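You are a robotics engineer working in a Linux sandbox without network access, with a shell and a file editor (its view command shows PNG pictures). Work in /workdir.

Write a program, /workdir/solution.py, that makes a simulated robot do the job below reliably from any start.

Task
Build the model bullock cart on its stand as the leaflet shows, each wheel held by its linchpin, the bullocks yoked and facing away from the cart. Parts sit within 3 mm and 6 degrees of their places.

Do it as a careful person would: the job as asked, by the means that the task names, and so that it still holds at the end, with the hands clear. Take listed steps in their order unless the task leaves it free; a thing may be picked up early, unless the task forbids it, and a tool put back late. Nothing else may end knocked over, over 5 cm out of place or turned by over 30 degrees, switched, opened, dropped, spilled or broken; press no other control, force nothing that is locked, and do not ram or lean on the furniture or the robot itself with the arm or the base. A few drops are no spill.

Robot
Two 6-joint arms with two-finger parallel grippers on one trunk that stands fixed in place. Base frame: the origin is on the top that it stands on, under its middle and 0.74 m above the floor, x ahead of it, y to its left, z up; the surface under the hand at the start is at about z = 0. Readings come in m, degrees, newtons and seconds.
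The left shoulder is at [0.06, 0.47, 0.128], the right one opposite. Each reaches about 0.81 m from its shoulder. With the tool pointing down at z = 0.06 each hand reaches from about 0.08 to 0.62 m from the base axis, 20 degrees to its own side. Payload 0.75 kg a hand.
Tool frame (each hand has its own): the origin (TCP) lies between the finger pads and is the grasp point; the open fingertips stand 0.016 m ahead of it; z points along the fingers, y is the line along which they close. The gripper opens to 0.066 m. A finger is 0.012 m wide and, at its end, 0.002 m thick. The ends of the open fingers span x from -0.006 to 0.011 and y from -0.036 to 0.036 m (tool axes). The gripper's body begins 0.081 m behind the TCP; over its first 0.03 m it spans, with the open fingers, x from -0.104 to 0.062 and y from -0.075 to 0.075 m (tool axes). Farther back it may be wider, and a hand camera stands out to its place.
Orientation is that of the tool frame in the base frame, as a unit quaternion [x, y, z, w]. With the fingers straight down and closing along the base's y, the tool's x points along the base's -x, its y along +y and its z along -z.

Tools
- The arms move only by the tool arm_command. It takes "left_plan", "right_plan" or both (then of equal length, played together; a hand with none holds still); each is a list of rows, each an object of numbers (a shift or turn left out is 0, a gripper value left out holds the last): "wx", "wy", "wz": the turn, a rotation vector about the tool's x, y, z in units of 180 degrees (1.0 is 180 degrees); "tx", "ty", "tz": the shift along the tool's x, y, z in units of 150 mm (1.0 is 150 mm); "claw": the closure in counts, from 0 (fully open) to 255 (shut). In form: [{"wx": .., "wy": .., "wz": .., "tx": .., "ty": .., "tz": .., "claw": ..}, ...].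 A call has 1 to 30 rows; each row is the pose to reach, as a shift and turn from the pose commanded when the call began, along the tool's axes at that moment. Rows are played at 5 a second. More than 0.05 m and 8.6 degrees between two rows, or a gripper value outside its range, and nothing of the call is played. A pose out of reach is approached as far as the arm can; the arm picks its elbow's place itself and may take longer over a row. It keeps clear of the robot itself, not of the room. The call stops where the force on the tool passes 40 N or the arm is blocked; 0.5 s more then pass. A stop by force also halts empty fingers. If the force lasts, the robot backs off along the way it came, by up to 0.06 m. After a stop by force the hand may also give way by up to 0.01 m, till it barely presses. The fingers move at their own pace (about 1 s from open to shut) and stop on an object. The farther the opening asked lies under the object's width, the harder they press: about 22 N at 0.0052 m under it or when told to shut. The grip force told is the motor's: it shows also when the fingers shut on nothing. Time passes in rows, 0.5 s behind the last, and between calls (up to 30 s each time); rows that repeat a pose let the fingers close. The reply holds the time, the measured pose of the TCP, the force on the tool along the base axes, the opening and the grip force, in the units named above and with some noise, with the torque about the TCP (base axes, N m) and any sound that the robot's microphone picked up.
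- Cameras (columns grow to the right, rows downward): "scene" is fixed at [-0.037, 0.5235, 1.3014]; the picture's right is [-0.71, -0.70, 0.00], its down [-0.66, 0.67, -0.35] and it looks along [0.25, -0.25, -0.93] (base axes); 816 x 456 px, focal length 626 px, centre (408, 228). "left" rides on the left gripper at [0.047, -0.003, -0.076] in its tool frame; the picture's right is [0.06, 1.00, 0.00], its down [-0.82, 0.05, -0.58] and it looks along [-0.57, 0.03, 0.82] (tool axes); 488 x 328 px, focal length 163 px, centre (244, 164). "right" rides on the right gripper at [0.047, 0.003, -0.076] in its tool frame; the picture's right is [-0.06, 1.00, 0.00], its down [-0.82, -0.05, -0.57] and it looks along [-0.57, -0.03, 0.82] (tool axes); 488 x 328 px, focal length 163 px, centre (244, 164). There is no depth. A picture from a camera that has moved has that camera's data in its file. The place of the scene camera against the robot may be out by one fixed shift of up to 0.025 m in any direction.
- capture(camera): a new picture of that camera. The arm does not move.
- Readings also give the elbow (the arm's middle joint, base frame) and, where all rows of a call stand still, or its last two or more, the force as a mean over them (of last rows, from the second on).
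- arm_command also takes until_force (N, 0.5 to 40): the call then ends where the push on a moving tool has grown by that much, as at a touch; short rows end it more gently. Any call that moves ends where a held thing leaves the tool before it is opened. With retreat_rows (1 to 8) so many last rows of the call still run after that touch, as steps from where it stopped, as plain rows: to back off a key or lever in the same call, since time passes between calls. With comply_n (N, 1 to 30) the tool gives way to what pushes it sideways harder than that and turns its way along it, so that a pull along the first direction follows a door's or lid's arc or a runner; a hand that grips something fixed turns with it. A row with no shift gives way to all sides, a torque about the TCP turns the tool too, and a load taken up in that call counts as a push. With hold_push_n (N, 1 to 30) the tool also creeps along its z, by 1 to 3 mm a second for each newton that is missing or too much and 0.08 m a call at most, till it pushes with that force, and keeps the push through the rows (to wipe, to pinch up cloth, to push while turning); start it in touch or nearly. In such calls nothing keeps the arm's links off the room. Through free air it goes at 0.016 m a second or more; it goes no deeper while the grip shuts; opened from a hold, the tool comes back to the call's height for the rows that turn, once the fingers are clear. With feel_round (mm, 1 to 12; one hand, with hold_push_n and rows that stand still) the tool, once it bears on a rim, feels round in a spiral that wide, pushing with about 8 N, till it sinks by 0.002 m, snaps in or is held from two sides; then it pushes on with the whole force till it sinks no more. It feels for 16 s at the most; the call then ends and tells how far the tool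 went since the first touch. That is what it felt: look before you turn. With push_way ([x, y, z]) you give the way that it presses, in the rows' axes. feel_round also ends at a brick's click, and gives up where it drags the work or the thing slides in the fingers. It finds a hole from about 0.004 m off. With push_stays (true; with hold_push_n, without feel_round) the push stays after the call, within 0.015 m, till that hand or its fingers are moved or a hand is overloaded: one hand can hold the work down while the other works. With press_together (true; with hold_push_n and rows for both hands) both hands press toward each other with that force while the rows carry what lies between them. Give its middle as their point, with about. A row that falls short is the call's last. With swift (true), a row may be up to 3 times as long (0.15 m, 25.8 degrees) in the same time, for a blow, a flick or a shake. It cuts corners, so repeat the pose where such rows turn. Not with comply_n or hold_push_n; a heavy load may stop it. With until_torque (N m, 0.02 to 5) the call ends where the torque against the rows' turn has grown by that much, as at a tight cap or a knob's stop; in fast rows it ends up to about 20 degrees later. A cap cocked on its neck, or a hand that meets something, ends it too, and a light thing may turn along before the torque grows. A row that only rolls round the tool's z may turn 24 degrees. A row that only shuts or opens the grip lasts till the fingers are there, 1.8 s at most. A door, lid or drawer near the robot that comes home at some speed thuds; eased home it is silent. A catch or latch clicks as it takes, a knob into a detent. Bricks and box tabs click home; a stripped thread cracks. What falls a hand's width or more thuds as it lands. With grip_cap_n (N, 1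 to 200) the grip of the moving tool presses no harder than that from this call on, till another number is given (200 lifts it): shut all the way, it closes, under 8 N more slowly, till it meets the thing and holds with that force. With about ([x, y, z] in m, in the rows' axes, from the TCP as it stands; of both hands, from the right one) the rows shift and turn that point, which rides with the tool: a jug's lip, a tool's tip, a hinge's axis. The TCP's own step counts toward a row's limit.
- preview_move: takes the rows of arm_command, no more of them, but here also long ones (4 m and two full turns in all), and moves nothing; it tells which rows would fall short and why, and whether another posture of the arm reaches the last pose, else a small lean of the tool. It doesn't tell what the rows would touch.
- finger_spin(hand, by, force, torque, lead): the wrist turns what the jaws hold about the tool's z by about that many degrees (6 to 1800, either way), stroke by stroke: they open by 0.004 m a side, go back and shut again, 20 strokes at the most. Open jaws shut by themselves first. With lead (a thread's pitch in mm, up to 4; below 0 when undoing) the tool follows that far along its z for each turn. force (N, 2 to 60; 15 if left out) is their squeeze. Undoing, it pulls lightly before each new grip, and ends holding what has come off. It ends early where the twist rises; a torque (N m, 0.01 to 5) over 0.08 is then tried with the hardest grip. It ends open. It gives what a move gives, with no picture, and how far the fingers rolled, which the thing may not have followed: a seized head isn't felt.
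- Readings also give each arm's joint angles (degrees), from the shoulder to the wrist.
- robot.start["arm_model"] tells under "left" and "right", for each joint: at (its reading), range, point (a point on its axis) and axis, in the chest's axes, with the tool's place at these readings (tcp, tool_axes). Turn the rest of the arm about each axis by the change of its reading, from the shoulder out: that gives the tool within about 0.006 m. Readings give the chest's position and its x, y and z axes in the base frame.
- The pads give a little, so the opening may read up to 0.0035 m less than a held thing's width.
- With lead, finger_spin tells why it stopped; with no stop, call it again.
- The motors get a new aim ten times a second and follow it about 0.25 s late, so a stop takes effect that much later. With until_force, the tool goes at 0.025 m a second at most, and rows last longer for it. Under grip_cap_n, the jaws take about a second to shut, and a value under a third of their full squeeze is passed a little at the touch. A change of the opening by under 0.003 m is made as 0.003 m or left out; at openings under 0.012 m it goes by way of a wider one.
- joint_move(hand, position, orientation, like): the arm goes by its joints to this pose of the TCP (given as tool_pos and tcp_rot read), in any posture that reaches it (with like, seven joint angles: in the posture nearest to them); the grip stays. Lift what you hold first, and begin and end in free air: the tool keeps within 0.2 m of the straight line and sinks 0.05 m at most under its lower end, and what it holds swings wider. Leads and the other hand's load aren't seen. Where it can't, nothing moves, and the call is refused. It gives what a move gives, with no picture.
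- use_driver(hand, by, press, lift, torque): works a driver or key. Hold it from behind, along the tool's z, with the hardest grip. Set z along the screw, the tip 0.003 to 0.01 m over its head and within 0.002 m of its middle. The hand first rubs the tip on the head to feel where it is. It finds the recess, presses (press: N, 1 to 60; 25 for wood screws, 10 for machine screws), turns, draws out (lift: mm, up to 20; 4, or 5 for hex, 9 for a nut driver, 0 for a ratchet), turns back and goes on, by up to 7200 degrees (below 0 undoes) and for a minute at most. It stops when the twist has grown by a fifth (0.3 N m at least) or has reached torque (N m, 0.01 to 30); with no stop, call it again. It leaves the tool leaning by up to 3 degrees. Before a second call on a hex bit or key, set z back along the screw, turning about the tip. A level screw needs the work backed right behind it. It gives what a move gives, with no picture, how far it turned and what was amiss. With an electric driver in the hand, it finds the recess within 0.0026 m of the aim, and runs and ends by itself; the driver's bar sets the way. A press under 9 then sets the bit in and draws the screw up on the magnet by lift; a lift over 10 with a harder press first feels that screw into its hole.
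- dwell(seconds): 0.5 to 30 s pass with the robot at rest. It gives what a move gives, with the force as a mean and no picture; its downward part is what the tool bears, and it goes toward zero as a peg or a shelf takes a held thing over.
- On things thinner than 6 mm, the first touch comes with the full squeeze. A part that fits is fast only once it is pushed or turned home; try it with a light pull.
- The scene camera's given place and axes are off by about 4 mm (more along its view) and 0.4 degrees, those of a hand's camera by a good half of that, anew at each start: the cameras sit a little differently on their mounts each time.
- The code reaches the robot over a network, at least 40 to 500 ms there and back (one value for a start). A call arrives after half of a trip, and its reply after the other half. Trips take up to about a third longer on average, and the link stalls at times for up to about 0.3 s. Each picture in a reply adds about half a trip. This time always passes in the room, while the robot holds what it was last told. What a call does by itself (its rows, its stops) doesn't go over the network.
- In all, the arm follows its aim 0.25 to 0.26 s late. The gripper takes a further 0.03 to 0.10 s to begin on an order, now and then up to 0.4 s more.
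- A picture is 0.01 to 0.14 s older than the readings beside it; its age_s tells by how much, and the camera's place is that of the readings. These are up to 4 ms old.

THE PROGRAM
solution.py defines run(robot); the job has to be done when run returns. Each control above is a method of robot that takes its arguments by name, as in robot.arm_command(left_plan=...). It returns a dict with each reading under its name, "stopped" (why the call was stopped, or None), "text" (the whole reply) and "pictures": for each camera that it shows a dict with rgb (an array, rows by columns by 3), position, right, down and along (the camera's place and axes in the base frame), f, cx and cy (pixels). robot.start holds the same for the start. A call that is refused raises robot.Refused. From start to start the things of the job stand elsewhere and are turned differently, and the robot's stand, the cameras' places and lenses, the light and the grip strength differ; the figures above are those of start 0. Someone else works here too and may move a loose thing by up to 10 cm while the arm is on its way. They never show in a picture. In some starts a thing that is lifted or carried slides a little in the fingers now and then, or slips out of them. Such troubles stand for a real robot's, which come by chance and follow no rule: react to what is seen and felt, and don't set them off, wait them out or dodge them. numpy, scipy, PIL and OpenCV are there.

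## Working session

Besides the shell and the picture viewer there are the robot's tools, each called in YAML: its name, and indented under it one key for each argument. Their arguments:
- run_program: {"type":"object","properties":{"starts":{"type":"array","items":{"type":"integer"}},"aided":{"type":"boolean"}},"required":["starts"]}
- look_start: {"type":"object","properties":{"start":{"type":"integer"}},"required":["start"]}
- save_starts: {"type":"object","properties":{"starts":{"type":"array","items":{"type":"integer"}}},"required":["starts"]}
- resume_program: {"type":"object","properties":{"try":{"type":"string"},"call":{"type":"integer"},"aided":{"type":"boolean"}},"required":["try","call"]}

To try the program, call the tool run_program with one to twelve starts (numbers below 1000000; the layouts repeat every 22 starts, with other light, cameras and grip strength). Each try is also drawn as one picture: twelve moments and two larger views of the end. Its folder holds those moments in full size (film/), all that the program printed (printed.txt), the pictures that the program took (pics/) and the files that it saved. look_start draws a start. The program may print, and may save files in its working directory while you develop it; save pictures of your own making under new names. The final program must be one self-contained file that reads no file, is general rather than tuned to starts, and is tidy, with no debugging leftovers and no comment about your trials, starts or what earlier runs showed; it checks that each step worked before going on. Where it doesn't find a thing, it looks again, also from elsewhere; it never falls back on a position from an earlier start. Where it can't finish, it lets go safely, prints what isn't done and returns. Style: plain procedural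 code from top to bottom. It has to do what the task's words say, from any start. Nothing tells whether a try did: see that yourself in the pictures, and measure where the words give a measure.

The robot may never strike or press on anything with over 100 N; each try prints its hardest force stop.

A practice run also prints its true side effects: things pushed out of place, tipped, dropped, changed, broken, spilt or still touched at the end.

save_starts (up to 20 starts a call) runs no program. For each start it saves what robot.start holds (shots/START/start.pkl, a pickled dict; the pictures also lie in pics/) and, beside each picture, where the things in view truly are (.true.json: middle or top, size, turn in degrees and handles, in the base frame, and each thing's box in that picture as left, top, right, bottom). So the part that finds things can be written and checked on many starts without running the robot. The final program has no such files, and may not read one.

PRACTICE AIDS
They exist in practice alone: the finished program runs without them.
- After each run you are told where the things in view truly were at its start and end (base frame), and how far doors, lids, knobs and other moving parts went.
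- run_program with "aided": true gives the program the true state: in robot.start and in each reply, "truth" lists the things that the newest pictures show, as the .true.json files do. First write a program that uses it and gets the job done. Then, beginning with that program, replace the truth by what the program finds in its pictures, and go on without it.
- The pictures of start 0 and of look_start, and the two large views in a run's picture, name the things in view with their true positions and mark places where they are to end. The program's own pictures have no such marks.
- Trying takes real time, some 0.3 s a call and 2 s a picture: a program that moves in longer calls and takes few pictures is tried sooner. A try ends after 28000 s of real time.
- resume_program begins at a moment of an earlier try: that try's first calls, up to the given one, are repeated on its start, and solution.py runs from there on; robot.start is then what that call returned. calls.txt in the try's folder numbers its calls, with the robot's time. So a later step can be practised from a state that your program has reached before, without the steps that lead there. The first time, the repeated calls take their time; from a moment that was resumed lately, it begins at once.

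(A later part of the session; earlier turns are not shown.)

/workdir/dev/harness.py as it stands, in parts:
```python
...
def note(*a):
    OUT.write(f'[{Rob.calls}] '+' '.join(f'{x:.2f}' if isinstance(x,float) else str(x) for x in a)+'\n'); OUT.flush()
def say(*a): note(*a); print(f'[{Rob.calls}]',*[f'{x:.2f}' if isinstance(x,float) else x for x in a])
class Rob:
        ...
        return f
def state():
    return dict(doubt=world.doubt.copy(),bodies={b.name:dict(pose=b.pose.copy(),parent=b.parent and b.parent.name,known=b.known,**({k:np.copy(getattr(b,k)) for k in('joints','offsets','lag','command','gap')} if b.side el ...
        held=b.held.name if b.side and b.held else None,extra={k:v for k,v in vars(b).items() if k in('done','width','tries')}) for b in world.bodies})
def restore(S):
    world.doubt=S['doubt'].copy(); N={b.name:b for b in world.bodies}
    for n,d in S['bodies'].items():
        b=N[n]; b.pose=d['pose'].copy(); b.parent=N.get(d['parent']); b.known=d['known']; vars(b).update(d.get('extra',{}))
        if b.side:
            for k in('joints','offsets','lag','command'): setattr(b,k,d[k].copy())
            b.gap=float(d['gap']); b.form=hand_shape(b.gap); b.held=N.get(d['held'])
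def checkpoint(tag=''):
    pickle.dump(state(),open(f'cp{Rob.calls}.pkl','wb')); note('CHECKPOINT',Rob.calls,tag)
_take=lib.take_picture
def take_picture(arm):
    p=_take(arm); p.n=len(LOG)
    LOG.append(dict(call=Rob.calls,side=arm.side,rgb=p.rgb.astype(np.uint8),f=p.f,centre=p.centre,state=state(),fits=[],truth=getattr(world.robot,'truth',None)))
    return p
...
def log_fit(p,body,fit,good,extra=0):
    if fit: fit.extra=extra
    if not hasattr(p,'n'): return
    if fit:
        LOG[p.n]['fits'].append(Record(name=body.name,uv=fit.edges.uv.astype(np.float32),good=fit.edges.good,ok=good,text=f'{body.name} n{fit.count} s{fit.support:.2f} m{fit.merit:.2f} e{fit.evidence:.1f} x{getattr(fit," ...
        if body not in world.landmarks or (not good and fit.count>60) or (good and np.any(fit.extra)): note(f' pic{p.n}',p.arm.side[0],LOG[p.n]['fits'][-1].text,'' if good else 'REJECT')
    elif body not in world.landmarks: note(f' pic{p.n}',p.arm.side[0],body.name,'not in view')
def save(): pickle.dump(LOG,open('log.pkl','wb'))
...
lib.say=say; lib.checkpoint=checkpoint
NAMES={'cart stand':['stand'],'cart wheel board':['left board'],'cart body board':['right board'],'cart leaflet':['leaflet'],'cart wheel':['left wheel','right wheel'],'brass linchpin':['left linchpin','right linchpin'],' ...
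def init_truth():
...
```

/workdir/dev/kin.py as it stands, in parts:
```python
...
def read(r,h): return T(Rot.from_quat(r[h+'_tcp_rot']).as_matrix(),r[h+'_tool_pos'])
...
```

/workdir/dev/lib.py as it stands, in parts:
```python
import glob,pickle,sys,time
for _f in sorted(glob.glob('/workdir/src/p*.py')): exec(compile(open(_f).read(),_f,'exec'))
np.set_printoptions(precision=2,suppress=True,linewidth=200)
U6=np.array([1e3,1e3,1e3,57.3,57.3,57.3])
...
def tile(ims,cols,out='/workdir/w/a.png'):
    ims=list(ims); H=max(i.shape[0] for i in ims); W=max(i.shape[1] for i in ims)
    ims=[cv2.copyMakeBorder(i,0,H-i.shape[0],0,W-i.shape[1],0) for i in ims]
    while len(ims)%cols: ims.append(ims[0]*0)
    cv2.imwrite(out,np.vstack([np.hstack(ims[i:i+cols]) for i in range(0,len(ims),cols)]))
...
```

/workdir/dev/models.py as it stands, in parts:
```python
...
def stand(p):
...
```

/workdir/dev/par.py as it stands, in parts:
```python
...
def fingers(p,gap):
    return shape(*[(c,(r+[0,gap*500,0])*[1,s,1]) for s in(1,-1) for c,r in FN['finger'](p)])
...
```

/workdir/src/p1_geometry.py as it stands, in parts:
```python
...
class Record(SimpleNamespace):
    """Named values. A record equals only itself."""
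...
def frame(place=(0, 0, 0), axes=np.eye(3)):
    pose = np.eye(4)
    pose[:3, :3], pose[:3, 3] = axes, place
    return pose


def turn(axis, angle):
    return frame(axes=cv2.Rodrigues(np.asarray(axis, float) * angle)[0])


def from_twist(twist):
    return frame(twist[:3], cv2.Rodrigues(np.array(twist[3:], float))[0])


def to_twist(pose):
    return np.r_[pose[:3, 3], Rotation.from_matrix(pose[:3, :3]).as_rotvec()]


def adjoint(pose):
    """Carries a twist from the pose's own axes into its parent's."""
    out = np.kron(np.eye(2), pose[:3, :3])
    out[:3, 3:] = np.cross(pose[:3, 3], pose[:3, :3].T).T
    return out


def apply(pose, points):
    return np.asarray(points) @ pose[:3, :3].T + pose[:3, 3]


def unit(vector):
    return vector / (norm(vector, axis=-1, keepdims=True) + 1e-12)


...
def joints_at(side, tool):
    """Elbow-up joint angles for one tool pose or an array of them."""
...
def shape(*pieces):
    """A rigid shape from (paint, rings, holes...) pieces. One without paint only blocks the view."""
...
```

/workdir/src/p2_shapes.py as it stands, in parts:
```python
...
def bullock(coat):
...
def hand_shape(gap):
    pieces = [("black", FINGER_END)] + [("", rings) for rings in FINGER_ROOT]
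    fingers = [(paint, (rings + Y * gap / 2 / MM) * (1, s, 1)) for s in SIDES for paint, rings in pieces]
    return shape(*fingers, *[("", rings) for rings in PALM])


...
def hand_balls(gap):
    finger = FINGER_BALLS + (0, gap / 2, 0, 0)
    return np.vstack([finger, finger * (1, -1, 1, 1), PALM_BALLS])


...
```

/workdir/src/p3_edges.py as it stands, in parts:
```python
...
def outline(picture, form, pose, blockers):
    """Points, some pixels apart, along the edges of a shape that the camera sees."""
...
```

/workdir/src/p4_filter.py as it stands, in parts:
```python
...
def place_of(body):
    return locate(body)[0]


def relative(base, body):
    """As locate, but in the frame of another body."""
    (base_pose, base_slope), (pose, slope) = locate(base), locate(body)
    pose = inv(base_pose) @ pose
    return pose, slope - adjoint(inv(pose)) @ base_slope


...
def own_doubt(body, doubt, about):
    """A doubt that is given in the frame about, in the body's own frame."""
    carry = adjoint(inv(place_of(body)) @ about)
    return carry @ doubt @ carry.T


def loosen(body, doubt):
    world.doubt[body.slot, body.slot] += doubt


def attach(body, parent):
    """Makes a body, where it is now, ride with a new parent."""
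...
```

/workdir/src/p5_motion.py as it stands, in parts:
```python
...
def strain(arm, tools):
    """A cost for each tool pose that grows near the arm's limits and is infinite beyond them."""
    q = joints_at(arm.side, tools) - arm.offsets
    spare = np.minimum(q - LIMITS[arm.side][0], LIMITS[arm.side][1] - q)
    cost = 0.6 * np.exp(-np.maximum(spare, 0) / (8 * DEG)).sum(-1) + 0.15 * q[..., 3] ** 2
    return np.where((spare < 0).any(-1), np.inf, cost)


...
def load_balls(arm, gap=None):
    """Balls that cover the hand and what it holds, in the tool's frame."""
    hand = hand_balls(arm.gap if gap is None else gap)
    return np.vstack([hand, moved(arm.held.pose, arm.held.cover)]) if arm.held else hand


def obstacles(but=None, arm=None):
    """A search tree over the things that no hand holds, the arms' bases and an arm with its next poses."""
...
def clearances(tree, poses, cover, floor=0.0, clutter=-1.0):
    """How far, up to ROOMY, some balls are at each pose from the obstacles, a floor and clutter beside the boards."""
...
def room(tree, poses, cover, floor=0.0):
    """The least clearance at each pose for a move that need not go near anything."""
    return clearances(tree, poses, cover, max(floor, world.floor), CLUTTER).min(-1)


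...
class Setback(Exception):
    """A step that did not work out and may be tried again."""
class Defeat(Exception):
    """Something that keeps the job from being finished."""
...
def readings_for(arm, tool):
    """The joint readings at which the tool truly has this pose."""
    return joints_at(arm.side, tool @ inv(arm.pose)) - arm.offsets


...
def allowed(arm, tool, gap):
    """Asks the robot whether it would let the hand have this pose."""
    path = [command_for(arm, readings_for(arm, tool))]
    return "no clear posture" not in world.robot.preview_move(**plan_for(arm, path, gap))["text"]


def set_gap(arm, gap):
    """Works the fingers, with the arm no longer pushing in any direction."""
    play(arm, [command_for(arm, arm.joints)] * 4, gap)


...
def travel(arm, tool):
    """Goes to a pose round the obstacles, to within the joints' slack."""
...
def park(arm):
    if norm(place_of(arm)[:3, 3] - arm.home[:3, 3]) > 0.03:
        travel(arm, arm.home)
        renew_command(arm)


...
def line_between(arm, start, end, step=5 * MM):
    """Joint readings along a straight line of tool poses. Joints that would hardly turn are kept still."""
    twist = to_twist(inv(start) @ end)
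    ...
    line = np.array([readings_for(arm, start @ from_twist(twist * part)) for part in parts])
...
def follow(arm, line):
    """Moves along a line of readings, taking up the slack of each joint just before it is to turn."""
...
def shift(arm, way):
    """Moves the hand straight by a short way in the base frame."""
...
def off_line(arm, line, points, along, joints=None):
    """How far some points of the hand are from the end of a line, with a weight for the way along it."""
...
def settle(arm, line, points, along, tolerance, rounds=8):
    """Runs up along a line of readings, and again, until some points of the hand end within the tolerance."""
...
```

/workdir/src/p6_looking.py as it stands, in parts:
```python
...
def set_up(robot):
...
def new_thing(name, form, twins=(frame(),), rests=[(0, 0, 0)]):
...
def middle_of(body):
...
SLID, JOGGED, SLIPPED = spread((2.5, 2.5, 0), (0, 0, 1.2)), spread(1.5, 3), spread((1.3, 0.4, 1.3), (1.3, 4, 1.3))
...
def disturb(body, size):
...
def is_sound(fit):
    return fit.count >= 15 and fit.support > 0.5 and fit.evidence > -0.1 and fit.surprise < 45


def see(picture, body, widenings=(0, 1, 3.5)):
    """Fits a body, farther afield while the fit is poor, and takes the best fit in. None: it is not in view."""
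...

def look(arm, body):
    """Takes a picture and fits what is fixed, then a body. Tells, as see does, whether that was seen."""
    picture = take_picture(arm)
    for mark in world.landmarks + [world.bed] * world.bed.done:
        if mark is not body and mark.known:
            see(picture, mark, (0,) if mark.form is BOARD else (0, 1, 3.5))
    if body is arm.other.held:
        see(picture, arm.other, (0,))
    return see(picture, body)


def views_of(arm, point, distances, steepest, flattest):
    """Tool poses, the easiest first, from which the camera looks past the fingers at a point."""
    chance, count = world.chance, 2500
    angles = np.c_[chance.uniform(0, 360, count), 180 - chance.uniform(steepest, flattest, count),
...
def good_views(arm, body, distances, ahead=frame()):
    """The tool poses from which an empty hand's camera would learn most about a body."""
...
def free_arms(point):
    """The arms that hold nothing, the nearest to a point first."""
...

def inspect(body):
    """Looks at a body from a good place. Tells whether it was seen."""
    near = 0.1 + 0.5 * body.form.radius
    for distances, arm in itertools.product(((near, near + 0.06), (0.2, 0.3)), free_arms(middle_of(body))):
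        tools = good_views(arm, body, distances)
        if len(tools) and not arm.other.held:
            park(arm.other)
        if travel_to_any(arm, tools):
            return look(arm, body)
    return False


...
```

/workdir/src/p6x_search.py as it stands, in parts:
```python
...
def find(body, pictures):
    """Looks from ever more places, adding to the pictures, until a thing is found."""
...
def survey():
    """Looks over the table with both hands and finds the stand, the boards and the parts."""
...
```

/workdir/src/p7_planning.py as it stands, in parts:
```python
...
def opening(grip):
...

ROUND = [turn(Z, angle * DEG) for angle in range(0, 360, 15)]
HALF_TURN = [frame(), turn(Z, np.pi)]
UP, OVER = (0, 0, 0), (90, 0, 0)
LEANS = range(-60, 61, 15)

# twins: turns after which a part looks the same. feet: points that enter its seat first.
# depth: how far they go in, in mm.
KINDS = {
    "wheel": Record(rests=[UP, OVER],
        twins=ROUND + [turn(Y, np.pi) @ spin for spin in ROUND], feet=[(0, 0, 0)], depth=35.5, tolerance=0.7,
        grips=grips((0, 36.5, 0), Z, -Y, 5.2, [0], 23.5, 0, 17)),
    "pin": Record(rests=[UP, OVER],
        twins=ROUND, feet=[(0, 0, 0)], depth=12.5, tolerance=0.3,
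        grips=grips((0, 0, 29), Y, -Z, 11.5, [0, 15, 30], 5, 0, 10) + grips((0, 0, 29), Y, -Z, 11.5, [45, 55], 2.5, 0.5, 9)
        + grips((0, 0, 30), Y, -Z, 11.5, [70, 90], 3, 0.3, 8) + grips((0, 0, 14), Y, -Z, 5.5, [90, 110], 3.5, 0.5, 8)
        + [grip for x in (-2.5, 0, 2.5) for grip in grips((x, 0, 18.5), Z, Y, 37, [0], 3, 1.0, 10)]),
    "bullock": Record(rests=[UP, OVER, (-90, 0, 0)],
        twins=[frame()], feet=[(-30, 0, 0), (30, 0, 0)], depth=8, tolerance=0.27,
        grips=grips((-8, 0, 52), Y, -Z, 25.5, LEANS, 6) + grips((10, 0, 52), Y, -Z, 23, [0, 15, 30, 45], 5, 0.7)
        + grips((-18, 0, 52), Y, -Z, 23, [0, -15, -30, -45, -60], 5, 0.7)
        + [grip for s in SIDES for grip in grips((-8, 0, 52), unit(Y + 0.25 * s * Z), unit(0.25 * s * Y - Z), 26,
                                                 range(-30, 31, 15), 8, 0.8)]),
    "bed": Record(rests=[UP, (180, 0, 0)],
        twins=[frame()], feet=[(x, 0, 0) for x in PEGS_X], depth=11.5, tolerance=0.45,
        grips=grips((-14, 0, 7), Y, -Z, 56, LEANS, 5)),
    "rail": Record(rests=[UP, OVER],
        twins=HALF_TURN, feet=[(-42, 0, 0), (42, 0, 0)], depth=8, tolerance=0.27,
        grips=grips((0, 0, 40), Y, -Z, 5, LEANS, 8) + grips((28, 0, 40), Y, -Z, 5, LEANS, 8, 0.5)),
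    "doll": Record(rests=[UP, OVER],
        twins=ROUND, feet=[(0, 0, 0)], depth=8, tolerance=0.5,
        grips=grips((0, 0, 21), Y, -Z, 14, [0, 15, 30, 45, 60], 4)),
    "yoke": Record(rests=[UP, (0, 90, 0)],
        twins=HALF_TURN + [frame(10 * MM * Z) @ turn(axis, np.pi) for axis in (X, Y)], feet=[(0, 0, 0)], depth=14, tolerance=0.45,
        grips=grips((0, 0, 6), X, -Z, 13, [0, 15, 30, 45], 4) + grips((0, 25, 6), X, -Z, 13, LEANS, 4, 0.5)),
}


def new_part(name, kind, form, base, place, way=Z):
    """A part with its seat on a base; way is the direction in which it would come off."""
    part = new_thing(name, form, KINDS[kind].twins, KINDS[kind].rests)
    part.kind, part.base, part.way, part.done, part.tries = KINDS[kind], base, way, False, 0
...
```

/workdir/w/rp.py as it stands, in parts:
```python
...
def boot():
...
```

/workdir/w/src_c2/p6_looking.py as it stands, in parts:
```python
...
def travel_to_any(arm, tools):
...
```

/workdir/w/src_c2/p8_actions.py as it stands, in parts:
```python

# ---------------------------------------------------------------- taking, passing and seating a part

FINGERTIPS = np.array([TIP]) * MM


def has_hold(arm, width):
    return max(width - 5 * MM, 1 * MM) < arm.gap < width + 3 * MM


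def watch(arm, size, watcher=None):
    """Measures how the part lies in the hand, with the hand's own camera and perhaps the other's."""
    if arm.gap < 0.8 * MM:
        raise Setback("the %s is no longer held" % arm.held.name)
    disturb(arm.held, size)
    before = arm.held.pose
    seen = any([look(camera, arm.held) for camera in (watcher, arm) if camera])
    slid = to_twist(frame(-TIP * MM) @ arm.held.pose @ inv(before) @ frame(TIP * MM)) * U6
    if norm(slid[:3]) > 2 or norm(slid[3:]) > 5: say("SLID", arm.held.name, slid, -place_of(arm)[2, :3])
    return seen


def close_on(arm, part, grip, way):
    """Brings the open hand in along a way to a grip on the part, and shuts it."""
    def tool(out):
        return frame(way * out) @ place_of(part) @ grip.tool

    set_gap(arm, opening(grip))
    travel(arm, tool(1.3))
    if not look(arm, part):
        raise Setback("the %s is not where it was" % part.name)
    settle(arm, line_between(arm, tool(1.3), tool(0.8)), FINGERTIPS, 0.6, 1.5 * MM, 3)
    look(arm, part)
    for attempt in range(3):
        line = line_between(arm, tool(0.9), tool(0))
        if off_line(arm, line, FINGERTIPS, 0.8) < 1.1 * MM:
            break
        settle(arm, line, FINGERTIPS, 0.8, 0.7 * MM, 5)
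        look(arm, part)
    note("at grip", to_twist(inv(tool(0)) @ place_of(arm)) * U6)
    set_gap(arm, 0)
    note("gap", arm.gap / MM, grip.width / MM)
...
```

```bash
cd /workdir; python3 - <<'E'
s=open('/workdir/src/p7_planning.py').read()
head=s[:s.index('ROUND = [')]
body='''ROUND = [turn(Z, angle * DEG) for angle in range(0, 360, 15)]
HALF_TURN = [frame(), turn(Z, np.pi)]
UP, OVER = (0, 0, 0), (90, 0, 0)
LEANS = range(-60, 61, 15)

# twins: turns after which a part looks the same. rests: turns (degrees) in which it may lie.
# feet: points that enter its seat first. depth: how far they go in. tolerance: how well they are aimed.
# hover: from how far above the seat it is lowered. All in millimetres.
KINDS = {
    "wheel": Record(
        twins=ROUND + [turn(Y, np.pi) @ spin for spin in ROUND], rests=[UP, OVER],
        feet=[(0, 0, 0)], depth=35.5, tolerance=0.7, hover=0,
        grips=grips((0, 36.5, 0), Z, -Y, 5.2, [0], 23.5, 0, 17) + grips((0, 0, 7), Y, -Z, 20.5, [0], 3, 1.5, 10)),
    "pin": Record(
        twins=ROUND, rests=[UP, OVER], feet=[(0, 0, 0)], depth=12.5, tolerance=0.3, hover=38,
        grips=grips((0, 0, 29), Y, -Z, 11.5, [0, 15, 30], 6, 0, 10) + grips((0, 0, 29), Y, -Z, 11.5, [45, 55], 3, 0.5, 9)
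        + grips((0, 0, 29), Y, -Z, 11.5, [70, 90, 105], 3, 0.3, 8) + grips((0, 0, 14), Y, -Z, 5.5, [70, 90, 110], 3.5, 0.5, 8)
        + [grip for x in (-2.5, 0, 2.5) for grip in grips((x, 0, 18.5), Z, Y, 37, [0], 3, 1.0 + abs(x) / 8, 10)]),
    "bullock": Record(
        twins=[frame()], rests=[UP, OVER, (-90, 0, 0)], feet=[(-30, 0, 0), (30, 0, 0)], depth=8, tolerance=0.27, hover=15,
        grips=grips((-8, 0, 52), Y, -Z, 25.5, LEANS, 6) + grips((10, 0, 52), Y, -Z, 23, [0, 15, 30, 45, 60], 5, 0.7)
        + grips((-18, 0, 52), Y, -Z, 23, [0, -15, -30, -45, -60], 5, 0.7)
        + [grip for s in SIDES for grip in grips((-8, 0, 52), unit(Y + 0.25 * s * Z), unit(0.25 * s * Y - Z), 26,
                                                 range(-30, 31, 15), 8, 0.8)
           + grips((-8, 0, 52), Z, s * Y, 33, [-20, 0, 20], 5, 1.5) + grips((0, 0, 4), X, s * Y, 59, [0], 4, 2)]),
    "bed": Record(
        twins=[frame()], rests=[UP, (180, 0, 0)], feet=[(x, 0, 0) for x in PEGS_X], depth=11.5, tolerance=0.45, hover=22,
        grips=grips((-14, 0, 7), Y, -Z, 56, LEANS, 5) + grips((25, 0, 7), Y, -Z, 11.8, [0, 30, 60], 5, 1.5)
        + grips((-45, 0, 5), Y, Z, 56, [0], 4, 1)),
    "rail": Record(
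        twins=HALF_TURN, rests=[UP, OVER], feet=[(-42, 0, 0), (42, 0, 0)], depth=8, tolerance=0.27, hover=15,
        grips=[grip for x in (0, 13, 26, 38) for grip in grips((x, 0, 40), Y, -Z, 4.7, LEANS, 9, x / 50)]
        + [grip for x in (-25, 25) for grip in grips((x, 0, 21.4), Z, Y, 42.5, [0], 1, 1, 10)]),
    "doll": Record(
        twins=ROUND, rests=[UP, OVER], feet=[(0, 0, 0)], depth=8, tolerance=0.5, hover=15,
        grips=grips((0, 0, 21), Y, -Z, 14, [0, 15, 30, 45, 60], 4) + grips((0, 0, 18), Y, -Z, 14, [75, 90], 3.5, 0.3)
        + grips((0, 0, 7), Y, -Z, 14, [90, 110], 3.5, 0.5)),
    "yoke": Record(
        twins=HALF_TURN + [frame(10 * MM * Z) @ turn(axis, np.pi) for axis in (X, Y)], rests=[UP, (0, 90, 0)],
        feet=[(0, 0, 0)], depth=14, tolerance=0.45, hover=15,
        grips=grips((0, 0, 6), X, -Z, 13, [0, 15, 30, 45], 4) + grips((0, 25, 6), X, -Z, 13, LEANS, 4, 0.5)
        + grips((0, 30, 5), Z, X, 10, [-30, 0, 30], 4, 1)),
}


def new_part(name, kind, form, base, place, way=Z):
    """A part with its seat on a base; way is the direction in which it would come off."""
    part = new_thing(name, form, KINDS[kind].twins, KINDS[kind].rests)
    part.kind, part.base, part.way, part.done, part.tries = KINDS[kind], base, way, False, 0
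    part.seat = frame(np.array(place) * MM) @ turn(X, np.pi / 2 if kind == "wheel" else 0)
    part.feet, part.depth, part.tolerance = np.array(part.kind.feet) * MM, part.kind.depth * MM, part.kind.tolerance * MM
    part.blind = np.array([blindness(part, grip) for grip in part.kind.grips])
    return part


def blindness(part, grip):
    """A cost for a grip with which the hand's own camera cannot tell where the part's feet are."""
    arm = world.arms[0]
    view = inv(grip.tool @ arm.camera.pose)
    slope = outline(arm.lens, part.form, view, [(hand_shape(grip.width), inv(arm.camera.pose))]).slope
    carry = adjoint(grip.tool @ frame(TIP * MM))
    doubt = inv(inv(carry @ SLIPPED @ carry.T) + slope.T @ slope / (1 + len(slope) / 50))
    feet = [adjoint(frame(-foot))[:2] for foot in part.feet]
    return 0.8 * np.log1p(max(np.trace(foot @ doubt @ foot.T) for foot in feet) ** 0.5 / part.tolerance)


def list_things():
    """The things of the job; the parts come in the leaflet's order."""
    stand, world.leaflet = new_thing("stand", STAND), new_thing("leaflet", LEAFLET)
    world.landmarks = [stand, new_thing("first board", BOARD, HALF_TURN), new_thing("second board", BOARD, HALF_TURN)]
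    sides = (("left", 1), ("right", -1))
    parts = [new_part(side + " wheel", "wheel", WHEEL, stand, (AXLE_X, 44.3 * s, AXLE_Z), s * Y) for side, s in sides]
    parts += [new_part(side + " linchpin", "pin", PIN, stand, (AXLE_X, PIN_Y * s, 50.5)) for side, s in sides]
    parts += [new_part(coat + " bullock", "bullock", bullock(coat), stand, (72, y, 8))
              for coat, y in (("white", -32), ("black", 32))]
    bed = new_part("bed", "bed", BED, stand, (0, 0, 68))
    parts += [bed] + [new_part(side + " rail", "rail", RAIL, bed, (-75, 22 * s, 4)) for side, s in sides]
    parts += [new_part("doll", "doll", DOLL, bed, (-14, 0, 4)), new_part("yoke", "yoke", YOKE, bed, (YOKE_X, 0, 12))]
    world.stand, world.bed, world.parts = stand, bed, parts


def nearest_seat(part):
    pose, seats = relative(part.base, part)[0], part.seat @ part.twins
    return seats[(seats[:, :3, :3] * pose[:3, :3]).sum((1, 2)).argmax()]


def misfit(part):
    """How far a part is out of its seat along its way and across it, and by what angle it is turned."""
    pose, seat = relative(part.base, part)[0], nearest_seat(part)
    off = apply(pose, part.form.middle) - apply(seat, part.form.middle)
    turned = to_twist(inv(seat) @ pose)[3:]
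    out = off @ part.way
    return out, norm(off - out * part.way), norm(turned[:2] if len(part.twins) >= len(ROUND) else turned)


def is_seated(part):
    out, across, angle = misfit(part)
    return abs(out) < 2.2 * MM and across < 2.2 * MM and angle < max(4.8 * DEG, 3 * MM / part.form.radius)


def is_on_axle(part):
    out, across, _ = misfit(part)
    return part.way[2] == 0 and abs(out) < part.depth - 3 * MM and across < 4 * MM


# ---------------------------------------------------------------- planning

STAND_OFF, LET_GO, PASS_COST = 18 * MM, 7 * MM, 2.5


def crowding(clear, least):
    """A cost for balls that are close to something; infinite if one is closer than least."""
    cost = np.log1p(np.exp(-np.maximum(clear, 0) / (1.5 * MM)).sum(-1) / 4)
    return np.where(clear.min(-1) < least, np.inf, cost)


def cheapest(costs, count):
    return np.argsort(costs)[:min(count, np.isfinite(costs).sum())]


def reach_costs(arm, tree, tools, gap, way):
    """For each of some tool poses, what it costs to have the hand there and to leave along a way."""
    cover, costs = hand_balls(gap), np.full(len(tools), np.inf)
    rough = np.maximum(strain(arm, tools), strain(arm, frame(way) @ tools)) + 1 + tools[:, 2, 2]
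    best = cheapest(rough, 300)
    best = best[cheapest(rough[best] + crowding(clearances(tree, tools[best], cover[::7]), 0.5 * MM), 10)]
    costs[best] = rough[best]
    for part, least, weight in ((0, 0.5 * MM, 1), (0.2, 1 * MM, 0.4), (0.5, 1.2 * MM, 0.4), (1, 1.2 * MM, 0.4)):
        best = best[np.isfinite(costs[best])]
        costs[best] += weight * crowding(clearances(tree, frame(way * part) @ tools[best], cover), least)
    return costs


def seat_costs(arm, part, grip, tree):
    base = place_of(part.base)
    way = base[:3, :3] @ part.way * (part.depth + STAND_OFF)
    return grip.cost + reach_costs(arm, tree, base @ part.seat @ part.twins @ grip.tool, grip.width + LET_GO, way)


@lru_cache(200)
def pass_costs(kind, give):
    """For each grip and twin, what it costs to take a part from a hand that has the grip give."""
    tree = cKDTree(hand_balls(give.width + LET_GO)[:, :3])
    costs = np.full((len(kind.grips), len(kind.twins)), np.inf)
    for row, take in zip(costs, kind.grips):
        tools = inv(give.tool) @ np.array(kind.twins) @ take.tool
        apart = tools[:, 2, 2] < np.cos(55 * DEG)
        if apart.any():
            clear = clearances(tree, tools[apart], hand_balls(opening(take))[::2], -9)
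            clear[:, -len(PALM_BALLS) // 2:] -= 12 * MM
            row[apart] = PASS_COST + take.cost + crowding(clear, 2.5 * MM) + 0.3 * abs(tools[apart, 2, 2] + 0.2)
    return costs


def costs_to_finish(part, passes):
    """For each arm and grip, the cost of seating the part after at most so many hand-overs."""
    tree, grips = obstacles(part), part.kind.grips
    costs = {arm: part.blind + [seat_costs(arm, part, grip, tree).min() for grip in grips] for arm in world.arms}
    for _ in range(passes):
        steps = np.array([pass_costs(part.kind, give).min(1) for give in grips])
        costs = {arm: np.minimum(costs[arm], (steps + costs[arm.other]).min(1)) for arm in world.arms}
    return costs


def vary(costs, part):
    """After failures, the choice is left more and more to chance."""
    return costs + world.chance.uniform(0, min(0.5 * part.tries, 2), np.shape(costs))


def grip_like(grip, tool):
    return Record(tool=tool, width=grip.width, spare=grip.spare, cost=grip.cost)


def pick_options(arm, part, grip, skews, tree, way):
    """The costs of a grip on each twin, true or a little askew; the part turns to fit as the fingers shut."""
    most, pivot = min(12 * DEG, 4 * MM / grip.width), frame((TIP - 3 * Z) * MM)
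    turns = world.chance.uniform(-1, 1, (1 + skews, 3)) * (most, 8 * DEG, most)
    turns[0] = 0
    tools = np.vstack([part.twins @ grip.tool @ pivot @ from_twist(np.r_[0, 0, 0, t]) @ inv(pivot) for t in turns])
    costs = reach_costs(arm, tree, place_of(part) @ tools, opening(grip), way) + grip.cost
    costs = vary(costs + np.repeat(norm(turns, axis=1), len(part.twins)) / (12 * DEG), part)
    return [(costs[k], grip_like(grip, tools[k])) for k in cheapest(costs, 10)]


def plan_pick(part, way):
    """The arm and the grip with which to take a part that lies still."""
    tree = obstacles()
    for passes, skews, limit in ((0, 0, PASS_COST + 2), (2, 12, np.inf)):
        finish = costs_to_finish(part, passes)
        options = [(cost + min(finish[arm][g], 15), arm, option, g, cost)
                   for arm in world.arms for g, grip in enumerate(part.kind.grips)
                   for cost, option in pick_options(arm, part, grip, skews, tree, way)]
        for k, (cost, arm, grip, g, own) in enumerate(sorted(options, key=lambda option: option[0])[:150]):
            inward = (SHOULDER[arm.side] - middle_of(part)) * (1, 1, 0)
            tool = frame(3 * MM * unit(inward)) @ place_of(part) @ grip.tool
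            if cost < limit and (norm(inward) > 0.21 or allowed(arm, tool, opening(grip))):
                note("plan", part.name, arm.side, g, "rank", k, len(options), own, cost, passes, tool[:3, 2])
                return arm, grip
    raise Setback("no way to take the " + part.name)


def grip_of(arm):
    return Record(tool=inv(arm.held.pose), width=arm.gap + 0.7 * MM, cost=0)


def plan_held(arm, part):
    """Either the pose in which to seat a held part, or else the grip with which the other hand is to take it."""
    grip = grip_of(arm)
    seats = vary(seat_costs(arm, part, grip, obstacles()) + blindness(part, grip), part)
    if seats.min() > PASS_COST + 2:
        passes = vary(pass_costs(part.kind, grip) + costs_to_finish(part, 2)[arm.other][:, None], part)
        g, t = np.unravel_index(passes.argmin(), passes.shape)
        note("held", seats.min(), passes.min(), g, t)
        if passes.min() < seats.min():
            return None, grip_like(part.kind.grips[g], part.twins[t] @ part.kind.grips[g].tool)
    if np.isinf(seats.min()):
        raise Setback("no way to seat the " + part.name)
    note("seat", arm.side, seats.min(), (place_of(part.base) @ part.seat @ part.twins[seats.argmin()] @ grip.tool)[:3, 2])
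    return part.seat @ part.twins[seats.argmin()], None


def meeting_places(giver, part, grip):
    """Poses of a held part, the best first, at which the other hand can take it with a grip."""
    count = 20000
    poses = np.tile(frame(), (count, 1, 1))
    poses[:, :3, :3] = Rotation.random(count, random_state=world.chance).as_matrix()
    poses[:, :3, 3] = world.chance.uniform((0.24, -0.08, 0.14), (0.38, 0.08, 0.22), (count, 3))
    gives, takes = poses @ inv(part.pose), poses @ grip.tool
    facing = (takes[:, 1, 2] - gives[:, 1, 2]) * np.sign(SHOULDER[giver.side][1])
    costs = strain(giver, gives) + strain(giver.other, takes) - facing + 0.5 * (gives[:, 2, 2] + takes[:, 2, 2])
    costs += 0.1 * abs(joints_at(giver.side, gives) - giver.joints).max(1)
    best, tree = cheapest(costs, 60), obstacles()
    clear = np.minimum(room(tree, gives[best], load_balls(giver), 0.05),
                       room(tree, takes[best], hand_balls(opening(grip)), 0.05))
    return poses[best[clear > 20 * MM]]


def resting_places(arm, part):
    """Tool poses, the best first, that would leave a held part lying on a free place on a board."""
    chance, tree, poses = world.chance, obstacles(), []
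    for _ in range(3000):
        spot = apply(place_of(chance.choice(world.landmarks[1:])), np.r_[chance.uniform(-0.08, 0.08, 2), 0.017])
        poses.append(frame(spot) @ turn(Z, chance.uniform(0, 7)) @ chance.choice(part.rests) @ chance.choice(part.twins))
    poses = np.array(poses)
    poses = poses[room(tree, frame(22 * MM * Z) @ poses, part.cover[::9]) > 20 * MM]
    tools = poses @ inv(part.pose)
    return tools[cheapest(reach_costs(arm, tree, tools, arm.gap + LET_GO, 30 * MM * Z), 3)]
'''
open('/workdir/src/p7_planning.py','w').write(head+body)
open('/workdir/src/p8_actions.py','w').write('''

# ---------------------------------------------------------------- taking, passing and seating a part

FINGERTIPS = np.array([TIP]) * MM


def lose(arm):
    part, arm.held = arm.held, None
    attach(part, None)
    part.known = False


def watch(arm, size, watcher=None):
    """Measures how the part lies in the hand, with the hand's own camera and perhaps the other's."""
    part = arm.held
    if arm.gap < 0.8 * MM:
        lose(arm)
        raise Setback("the %s has slipped out of the fingers" % part.name)
    disturb(part, size)
    before = part.pose
    seen = any([look(camera, part) for camera in (watcher, arm) if camera])
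    slid = to_twist(frame(-TIP * MM) @ part.pose @ inv(before) @ frame(TIP * MM)) * U6
    if norm(slid[:3]) > 2 or norm(slid[3:]) > 5: note("SLID", part.name, slid, -place_of(arm)[2, :3])
    return seen


def confirm(body):
    """Makes sure of where a thing is, and looks for it if it is not where it was."""
    if not (body.known and (inspect(body) or inspect(body))):
        say("looking for", body.name)
        find(body, [])
        inspect(body)


def close_on(arm, part, grip, way):
    """Brings the open hand in along a way to a grip on the part, and shuts it."""
    def tool(out):
        return frame(way * out) @ place_of(part) @ grip.tool

    set_gap(arm, opening(grip))
    travel(arm, tool(1.3))
    if look(arm, part) is False:
        raise Setback("the %s is not where it was" % part.name)
    try:
        settle(arm, line_between(arm, tool(1.3), tool(0.8)), FINGERTIPS, 0.6, 1.5 * MM, 3)
        if look(arm, part) is False:
            raise Setback("the %s is not where it was" % part.name)
        for _ in range(3):
            line = line_between(arm, tool(0.9), tool(0))
            if off_line(arm, line, FINGERTIPS, 0.8) < 1.1 * MM:
                break
            settle(arm, line, FINGERTIPS, 0.8, 0.7 * MM, 5)
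            look(arm, part)
        note("at grip", to_twist(inv(tool(0)) @ place_of(arm)) * U6)
        set_gap(arm, 0)
        note("gap", arm.gap / MM, grip.width / MM)
        if not max(grip.width - 5 * MM, 1 * MM) < arm.gap < grip.width + 3 * MM:
            set_gap(arm, opening(grip))
            raise Setback("the fingers missed the " + part.name)
    except Setback:
        shift(arm, way)
        disturb(part, 1)
        raise
    attach(part, arm)
    arm.held = part


def let_go(arm, way):
    """Opens the fingers a little and draws them off along a way; upward, at first by the shoulder alone."""
    set_gap(arm, arm.gap + LET_GO + 1 * MM)
    arm.held = None
    if unit(way)[2] > 0.99:
        follow(arm, arm.joints - np.outer((0, 5, 10, 14), dip(arm, place_of(arm))))
    shift(arm, way)


def set_down(arm):
    """Lays what a hand holds on a free place, to be found again later."""
    park(arm.other)
    for tool in resting_places(arm, arm.held):
        if travel_to_any(arm, [frame(25 * MM * Z) @ tool]):
            follow(arm, line_between(arm, place_of(arm), tool))
            break
    lose(arm)
    let_go(arm, 30 * MM * Z)


def pick(part):
    way = Z * 28 * MM
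    arm, grip = plan_pick(part, way)
    park(arm.other)
    close_on(arm, part, grip, way)
    if is_on_axle(part):
        part.goal = nearest_seat(part)
        push_home(arm, part, line_between(arm, place_of(arm), tool_for(part, -1 * MM), 2.5 * MM), None)
        release(arm, part, None)
    else:
        shift(arm, way)
        watch(arm, 1.2)
        note("lifted", to_twist(inv(grip.tool) @ inv(part.pose)) * U6, arm.gap / MM)


def hand_over(giver, part, grip):
    taker, places = giver.other, meeting_places(giver, part, grip)
    if not len(places):
        raise Setback("no place to pass the " + part.name)
    park(taker)
    travel(giver, places[0] @ inv(part.pose))
    watch(giver, 0.5)
    inspect(part)
    close_on(taker, part, grip, -(places[0] @ grip.tool)[:3, 2] * 25 * MM)
    let_go(giver, -place_of(giver)[:3, 2] * 35 * MM)
    watch(taker, 1.2, giver)
    note("passed", to_twist(inv(grip.tool) @ inv(part.pose)) * U6, taker.gap / MM)


def tool_for(part, out):
    """The pose of the hand that holds a part when that is so far out of its seat."""
    return place_of(part.base) @ frame(part.way * out) @ part.goal @ inv(part.pose)


def show(arm, part):
    """Holds a part out in the open, where the other hand's camera measures how it lies in the fingers."""
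    seated = tool_for(part, 0)
    about = frame(-apply(seated @ part.pose, part.form.middle))
    tools = frame((0.3, 0.17 * SHOULDER[arm.side][1], 0.18)) @ np.array(ROUND) @ about @ seated
    costs = strain(arm, tools) + 0.4 * abs(joints_at(arm.side, tools) - joints_at(arm.side, seated)).max(1)
    park(arm.other)
    travel_to_any(arm, tools[cheapest(costs, 4)])
    watch(arm, 0.5)
    seen = 0
    for _ in range(4):
        if inspect(part):
            seen += 1
        else:
            watch(arm, 2.5)
        note("shown", seen, vagueness(part, arm, part.feet) / MM)
        if seen and vagueness(part, arm, part.feet) < part.tolerance * (0.7 + 0.3 * seen):
            break
    park(arm.other)
    if not seen:
        raise Setback("the %s cannot be made out in the hand" % part.name)


def way_in(arm, part, spare):
    """Lines of readings: one that ends just before the seat, and one on from there a little way into it."""
    if part.way[2] == 0:
        before = tool_for(part, part.depth + (3 + spare) * MM)
        return (line_between(arm, tool_for(part, part.depth + STAND_OFF), before, 3 * MM),
                line_between(arm, before, tool_for(part, part.depth - 13 * MM), 2.5 * MM))
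    # Going down by the shoulder alone leaves the other joints where they have settled.
    tool = tool_for(part, part.depth - 0.7 * MM)
    rim, down = readings_for(arm, tool), dip(arm, tool)
    heights = np.r_[part.kind.hover, np.arange(part.kind.hover - 5, -1, -3.3) + 5][:-1]
    return rim - np.outer(np.r_[heights, 5] + spare, down), rim + np.outer((-4, -2, 0, 1.5, 3), down)


def aim(arm, part, watcher):
    """Brings a part to rest just before its seat. Gives the line on which it is to go in."""
    for attempt in range(6):
        watch(arm, 0.05, watcher)
        before, inside = way_in(arm, part, 0 if attempt else 4)
        feet, doubt = apply(part.pose, part.feet), vagueness(part, arm, part.feet)
        note("aim", off_line(arm, before, feet, 0.1) / MM, "doubt", doubt / MM, vagueness(part, part.base, part.feet) / MM, np.array(misfit(part)) * U6[1:4])
        if max(world.stand.misses, part.base.misses) > 1:
            raise Setback("the %s is not where it was" % part.base.name)
        if part.misses > 2 or doubt > 0.5 * MM + 1.5 * part.tolerance:
            raise Setback("the %s has shifted in the fingers" % part.name)
        if attempt == 5 or attempt and off_line(arm, before, feet, 0.1) < part.tolerance * (1 + 0.25 * attempt):
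            return inside
        settle(arm, before, feet, 0.1, part.tolerance * (1 if attempt else 3))


def jog(part):
    """Allows for a touch having moved the stand and the part's base."""
    disturb(world.stand, 0.4)
    if part.base is world.bed:
        disturb(world.bed, 0.4)


def push_home(arm, part, line, watcher):
    """Moves a part along a line, and on into its seat for as long as it follows. Gives how far out it stays."""
    before = min(misfit(part)[0], part.depth)
    for overshoot in (0, 1, 2, 2):
        follow(arm, line)
        jog(part)
        watch(arm, 0.4, watcher)
        out = misfit(part)[0]
        note("entered", np.array(misfit(part)) * U6[1:4], "hand", to_twist(inv(tool_for(part, 0)) @ place_of(arm)) * U6)
        if out < 1.5 * MM or out > before - 1.3 * MM and (part.way[2] or out > part.depth / 2):
            break
        before, end = out, 0.5 * MM if part.way[2] else -overshoot * MM
        line = line_between(arm, place_of(arm), tool_for(part, end), 2.5 * MM)
    return out


def check(part, seen=False):
    """Looks at a part until it is clear whether it sits in its place."""
    for _ in range(3):
        if seen and is_seated(part) and vagueness(part, part.base, [part.form.middle]) < 0.6 * MM:
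            break
        seen = inspect(part)
        note("inspected", seen, np.array(misfit(part)) * U6[1:4], vagueness(part, part.base, [part.form.middle]) / MM)
    part.done = bool(seen) and is_seated(part)


def release(arm, part, watcher):
    attach(part, part.base)
    sink = np.r_[part.way * misfit(part)[0], 0, 0, 0]
    let_go(arm, Z * 20 * MM)
    jog(part)
    disturb(part, 0.6)
    loosen(part, own_doubt(part, np.outer(sink, sink), place_of(part.base)))
    seen = any([look(camera, part) for camera in (arm, watcher) if camera])
    note("released", seen, np.array(misfit(part)) * U6[1:4], vagueness(part, part.base, [part.form.middle]) / MM)
    check(part, seen)
    if not part.done:
        raise Setback("the %s is not in its place" % part.name)


def seat(arm, part, goal):
    part.goal = goal
    show(arm, part)
    travel(arm, tool_for(part, part.depth + STAND_OFF))
    watch(arm, 0.1)
    arm.bound_for = [tool_for(part, part.depth * k) for k in (0, 0.5, 1)]
    views = good_views(arm.other, part, (0.12, 0.2), arm.bound_for[-1] @ inv(place_of(arm)))
    watcher = arm.other if travel_to_any(arm.other, views) else None
    arm.bound_for = []
    checkpoint("standoff")
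    for attempt in range(3):
        # After a miss the aim is scattered a little, in case it has a steady error.
        scatter = 0.15 * MM * min(attempt + part.tries, 4)
        part.goal = frame(np.cross(part.way, world.chance.normal(size=3)) * scatter) @ goal
        out = push_home(arm, part, aim(arm, part, watcher), watcher)
        if out < 0.53 * part.depth:
            return release(arm, part, watcher)
        say("miss", part.name, out / MM)
        shift(arm, place_of(part.base)[:3, :3] @ part.way * (part.depth + 10 * MM - out))
        jog(part)
        disturb(part, 0.2)
    raise Setback("the %s does not go in" % part.name)
''')
open('/workdir/src/p9_job.py','w').write('''

# ---------------------------------------------------------------- the job


def advance(part):
    """Does the next thing that a part needs."""
    for arm in world.arms:
        if arm.held and arm.held is not part:
            set_down(arm)
    if world.stand.misses > 1:
        confirm(world.stand)
    if part.base is world.bed and world.bed.misses > 1:
        check(world.bed)
    elif part.parent in world.arms:
        goal, grip = plan_held(part.parent, part)
        if grip:
            hand_over(part.parent, part, grip)
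        else:
            seat(part.parent, part, goal)
    else:
        confirm(part)
        if is_seated(part):
            attach(part, part.base)
            check(part)
        if not part.done:
            pick(part)


def build():
    """Works through the parts in their order. After every third setback a part is laid down and taken anew."""
    for _ in range(250):
        part = next((part for part in world.parts if not part.done), None)
        if not part:
            return
        try:
            advance(part)
        except Setback as setback:
            say(setback)
            part.tries += 1
            if part.tries > 15:
                raise Defeat(setback) from None
            if part.tries % 3 == 0 and part.parent in world.arms:
                with suppress(Setback):
                    set_down(part.parent)
        checkpoint(part.name + " done" * part.done)
    raise Defeat("the work makes no headway")


def review():
    """Looks the whole cart over once more."""
    unsure = list(world.parts)
    for part in unsure:
        disturb(part, 0.5)
    for part in world.parts * 2:
        with suppress(Setback):
            picture = part in unsure and view_of(part)
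            for other in list(unsure) if picture else []:
                if see(picture, other) and vagueness(other, other.base, [other.form.middle]) < 0.6 * MM and is_seated(other):
                    unsure.remove(other)
    note("review", [part.name for part in unsure])
    for part in unsure:
        part.done = False


def run(robot):
    set_up(robot)
    list_things()
    try:
        survey()
        checkpoint("survey")
        for _ in range(3):
            build()
            review()
            if all(part.done for part in world.parts):
                break
    except (Setback, Defeat) as trouble:
        print("Stopped:", trouble)
    for arm in world.arms:
        with suppress(Setback):
            if arm.held:
                set_down(arm)
    for arm in world.arms * 2:
        with suppress(Setback):
            park(arm)
    left = [part.name for part in world.parts if not part.done]
    print("Not in place: " + ", ".join(left) if left else "The cart is built.")
''')
def edit(p,*pairs):
    p='/workdir/src/'+p; s=open(p).read()
    for a,b in pairs:
        assert a in s,(p,a); s=s.replace(a,b)
    open(p,'w').write(s)
s=open('/workdir/src/p6_looking.py').read()
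s=s[:s.index('def inspect(body)')]+'''def view_of(body):
    """A picture of a body from a good place, if a free hand can get to one."""
    near = 0.1 + 0.5 * body.form.radius
    for distances, arm in itertools.product(((near, near + 0.06), (0.2, 0.3)), free_arms(middle_of(body))):
        tools = good_views(arm, body, distances)
        if len(tools) and not arm.other.held:
            park(arm.other)
        if travel_to_any(arm, tools):
            return placed_picture(arm, body)
    return None


def inspect(body):
    """Looks at a body from a good place. Tells whether it was seen."""
    picture = view_of(body)
    return picture and see(picture, body)


def vagueness(body, base, points):
    """The largest standard deviation of some points of a body against a base."""
    slopes = [adjoint(frame(-point))[:3] @ relative(base, body)[1] for point in points]
    return max(np.linalg.eigvalsh(slope @ world.doubt @ slope.T)[-1] for slope in slopes) ** 0.5
'''
open('/workdir/src/p6_looking.py','w').write(s)
edit('p6_looking.py',('''def look(arm, body):
    """Takes a picture and fits what is fixed, then a body. Tells, as see does, whether that was seen."""
''','''def placed_picture(arm, body):
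    """A new picture for a body, with the camera placed by the landmarks and by the hand that holds the body."""
'''),('''        see(picture, arm.other, (0,))
    return see(picture, body)
''','''        see(picture, arm.other, (0,))
    return picture


def look(arm, body):
    return see(placed_picture(arm, body), body)
'''),("return fit.count >= 15 and fit.support > 0.5 and fit.evidence > -0.1 and fit.surprise < 45","return bool(fit.count >= 15 and fit.support > 0.5 and fit.evidence > -0.1 and fit.surprise < 45)"),
("        if mark is not body and mark.known:","        if mark.known and (mark is not body or mark is world.bed):"))
E
python3 - <<'E'
s=open('/workdir/src/p6_looking.py').read()
s=s.replace("        if mark.known and (mark is not body or mark is world.bed):","        if mark.known and mark is not body:"); open('/workdir/src/p6_looking.py','w').write(s)
s=open('/workdir/dev/harness.py').read()
s=s.replace("'cart wheel board':['left board'],'cart body board':['right board']","'cart wheel board':['first board'],'cart body board':['second board']").replace("if k in('done','width','tries')","if k in('done','tries','misses','goal')")
s=s.replace("return dict(doubt=world.doubt.copy(),","return dict(span=world.span,doubt=world.doubt.copy(),").replace("world.doubt=S['doubt'].copy();","world.doubt=S['doubt'].copy(); world.span=S.get('span',(-1,1));")
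s=s.replace("pickle.dump(state(),open(f'cp{Rob.calls}.pkl','wb')); note('CHECKPOINT',Rob.calls,tag)","pickle.dump(state(),open(f'cp{Rob.calls}.pkl','wb')); note('CHECKPOINT',Rob.calls,tag,'real %.0f'%(time.time()-T0))")
s=s.replace("def state():","def state():").replace("LOG.append(dict(call=Rob.calls,side=arm.side,rgb=p.rgb.astype(np.uint8)","LOG.append(dict(call=Rob.calls,side=arm.side,rgb=p.rgb.astype(np.uint8)")
s=s.replace("if body not in world.landmarks or (not good and fit.count>60) or (good and np.any(fit.extra))","if (body not in world.landmarks and not getattr(body,'done',0) and not body.side) or (not good and fit.count>60) or (good and np.any(fit.extra))").replace("elif body not in world.landmarks: note","elif body not in world.landmarks and not getattr(body,'done',0) and not body.side: note")
open('/workdir/dev/harness.py','w').write(s)
E
cat > solution.py <<'E'
import sys; sys.path.insert(0,'/workdir/dev')
from harness import *
def run(robot):
  try: lib.run(Rob(robot))
  finally: save()
E
export OMP_NUM_THREADS=1; python3 - <<'E'
import sys; sys.path.insert(0,'/workdir/w')
from rp import *
t=time.time(); B=boot(); print(time.time()-t)
for p in world.parts: print(p.name,len(p.kind.grips),len(p.rests),p.blind.min(),p.blind.max())
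E
python3 -m pyflakes --version 2>/dev/null
```

```text
2.2333710193634033
left wheel 4 13 0.16443647214852125 0.557334179619671
right wheel 4 13 0.16443647214852125 0.557334179619671
left linchpin 28 25 0.9672280079547231 1.6896995181905763
right linchpin 28 25 0.9672280079547231 1.6896995181905763
white bullock 74 72 0.6182750786162559 1.2779066765674427
black bullock 74 72 0.6182750786162559 1.2779066765674427
bed 26 48 0.2760990583513501 1.1747721319055093
left rail 76 36 0.7549350951196263 1.7981688144470824
right rail 76 36 0.7549350951196263 1.7981688144470824
doll 18 25 0.5472790028916218 1.019506327048856
yoke 32 24 0.3476615596583247 1.1124306918614921
```

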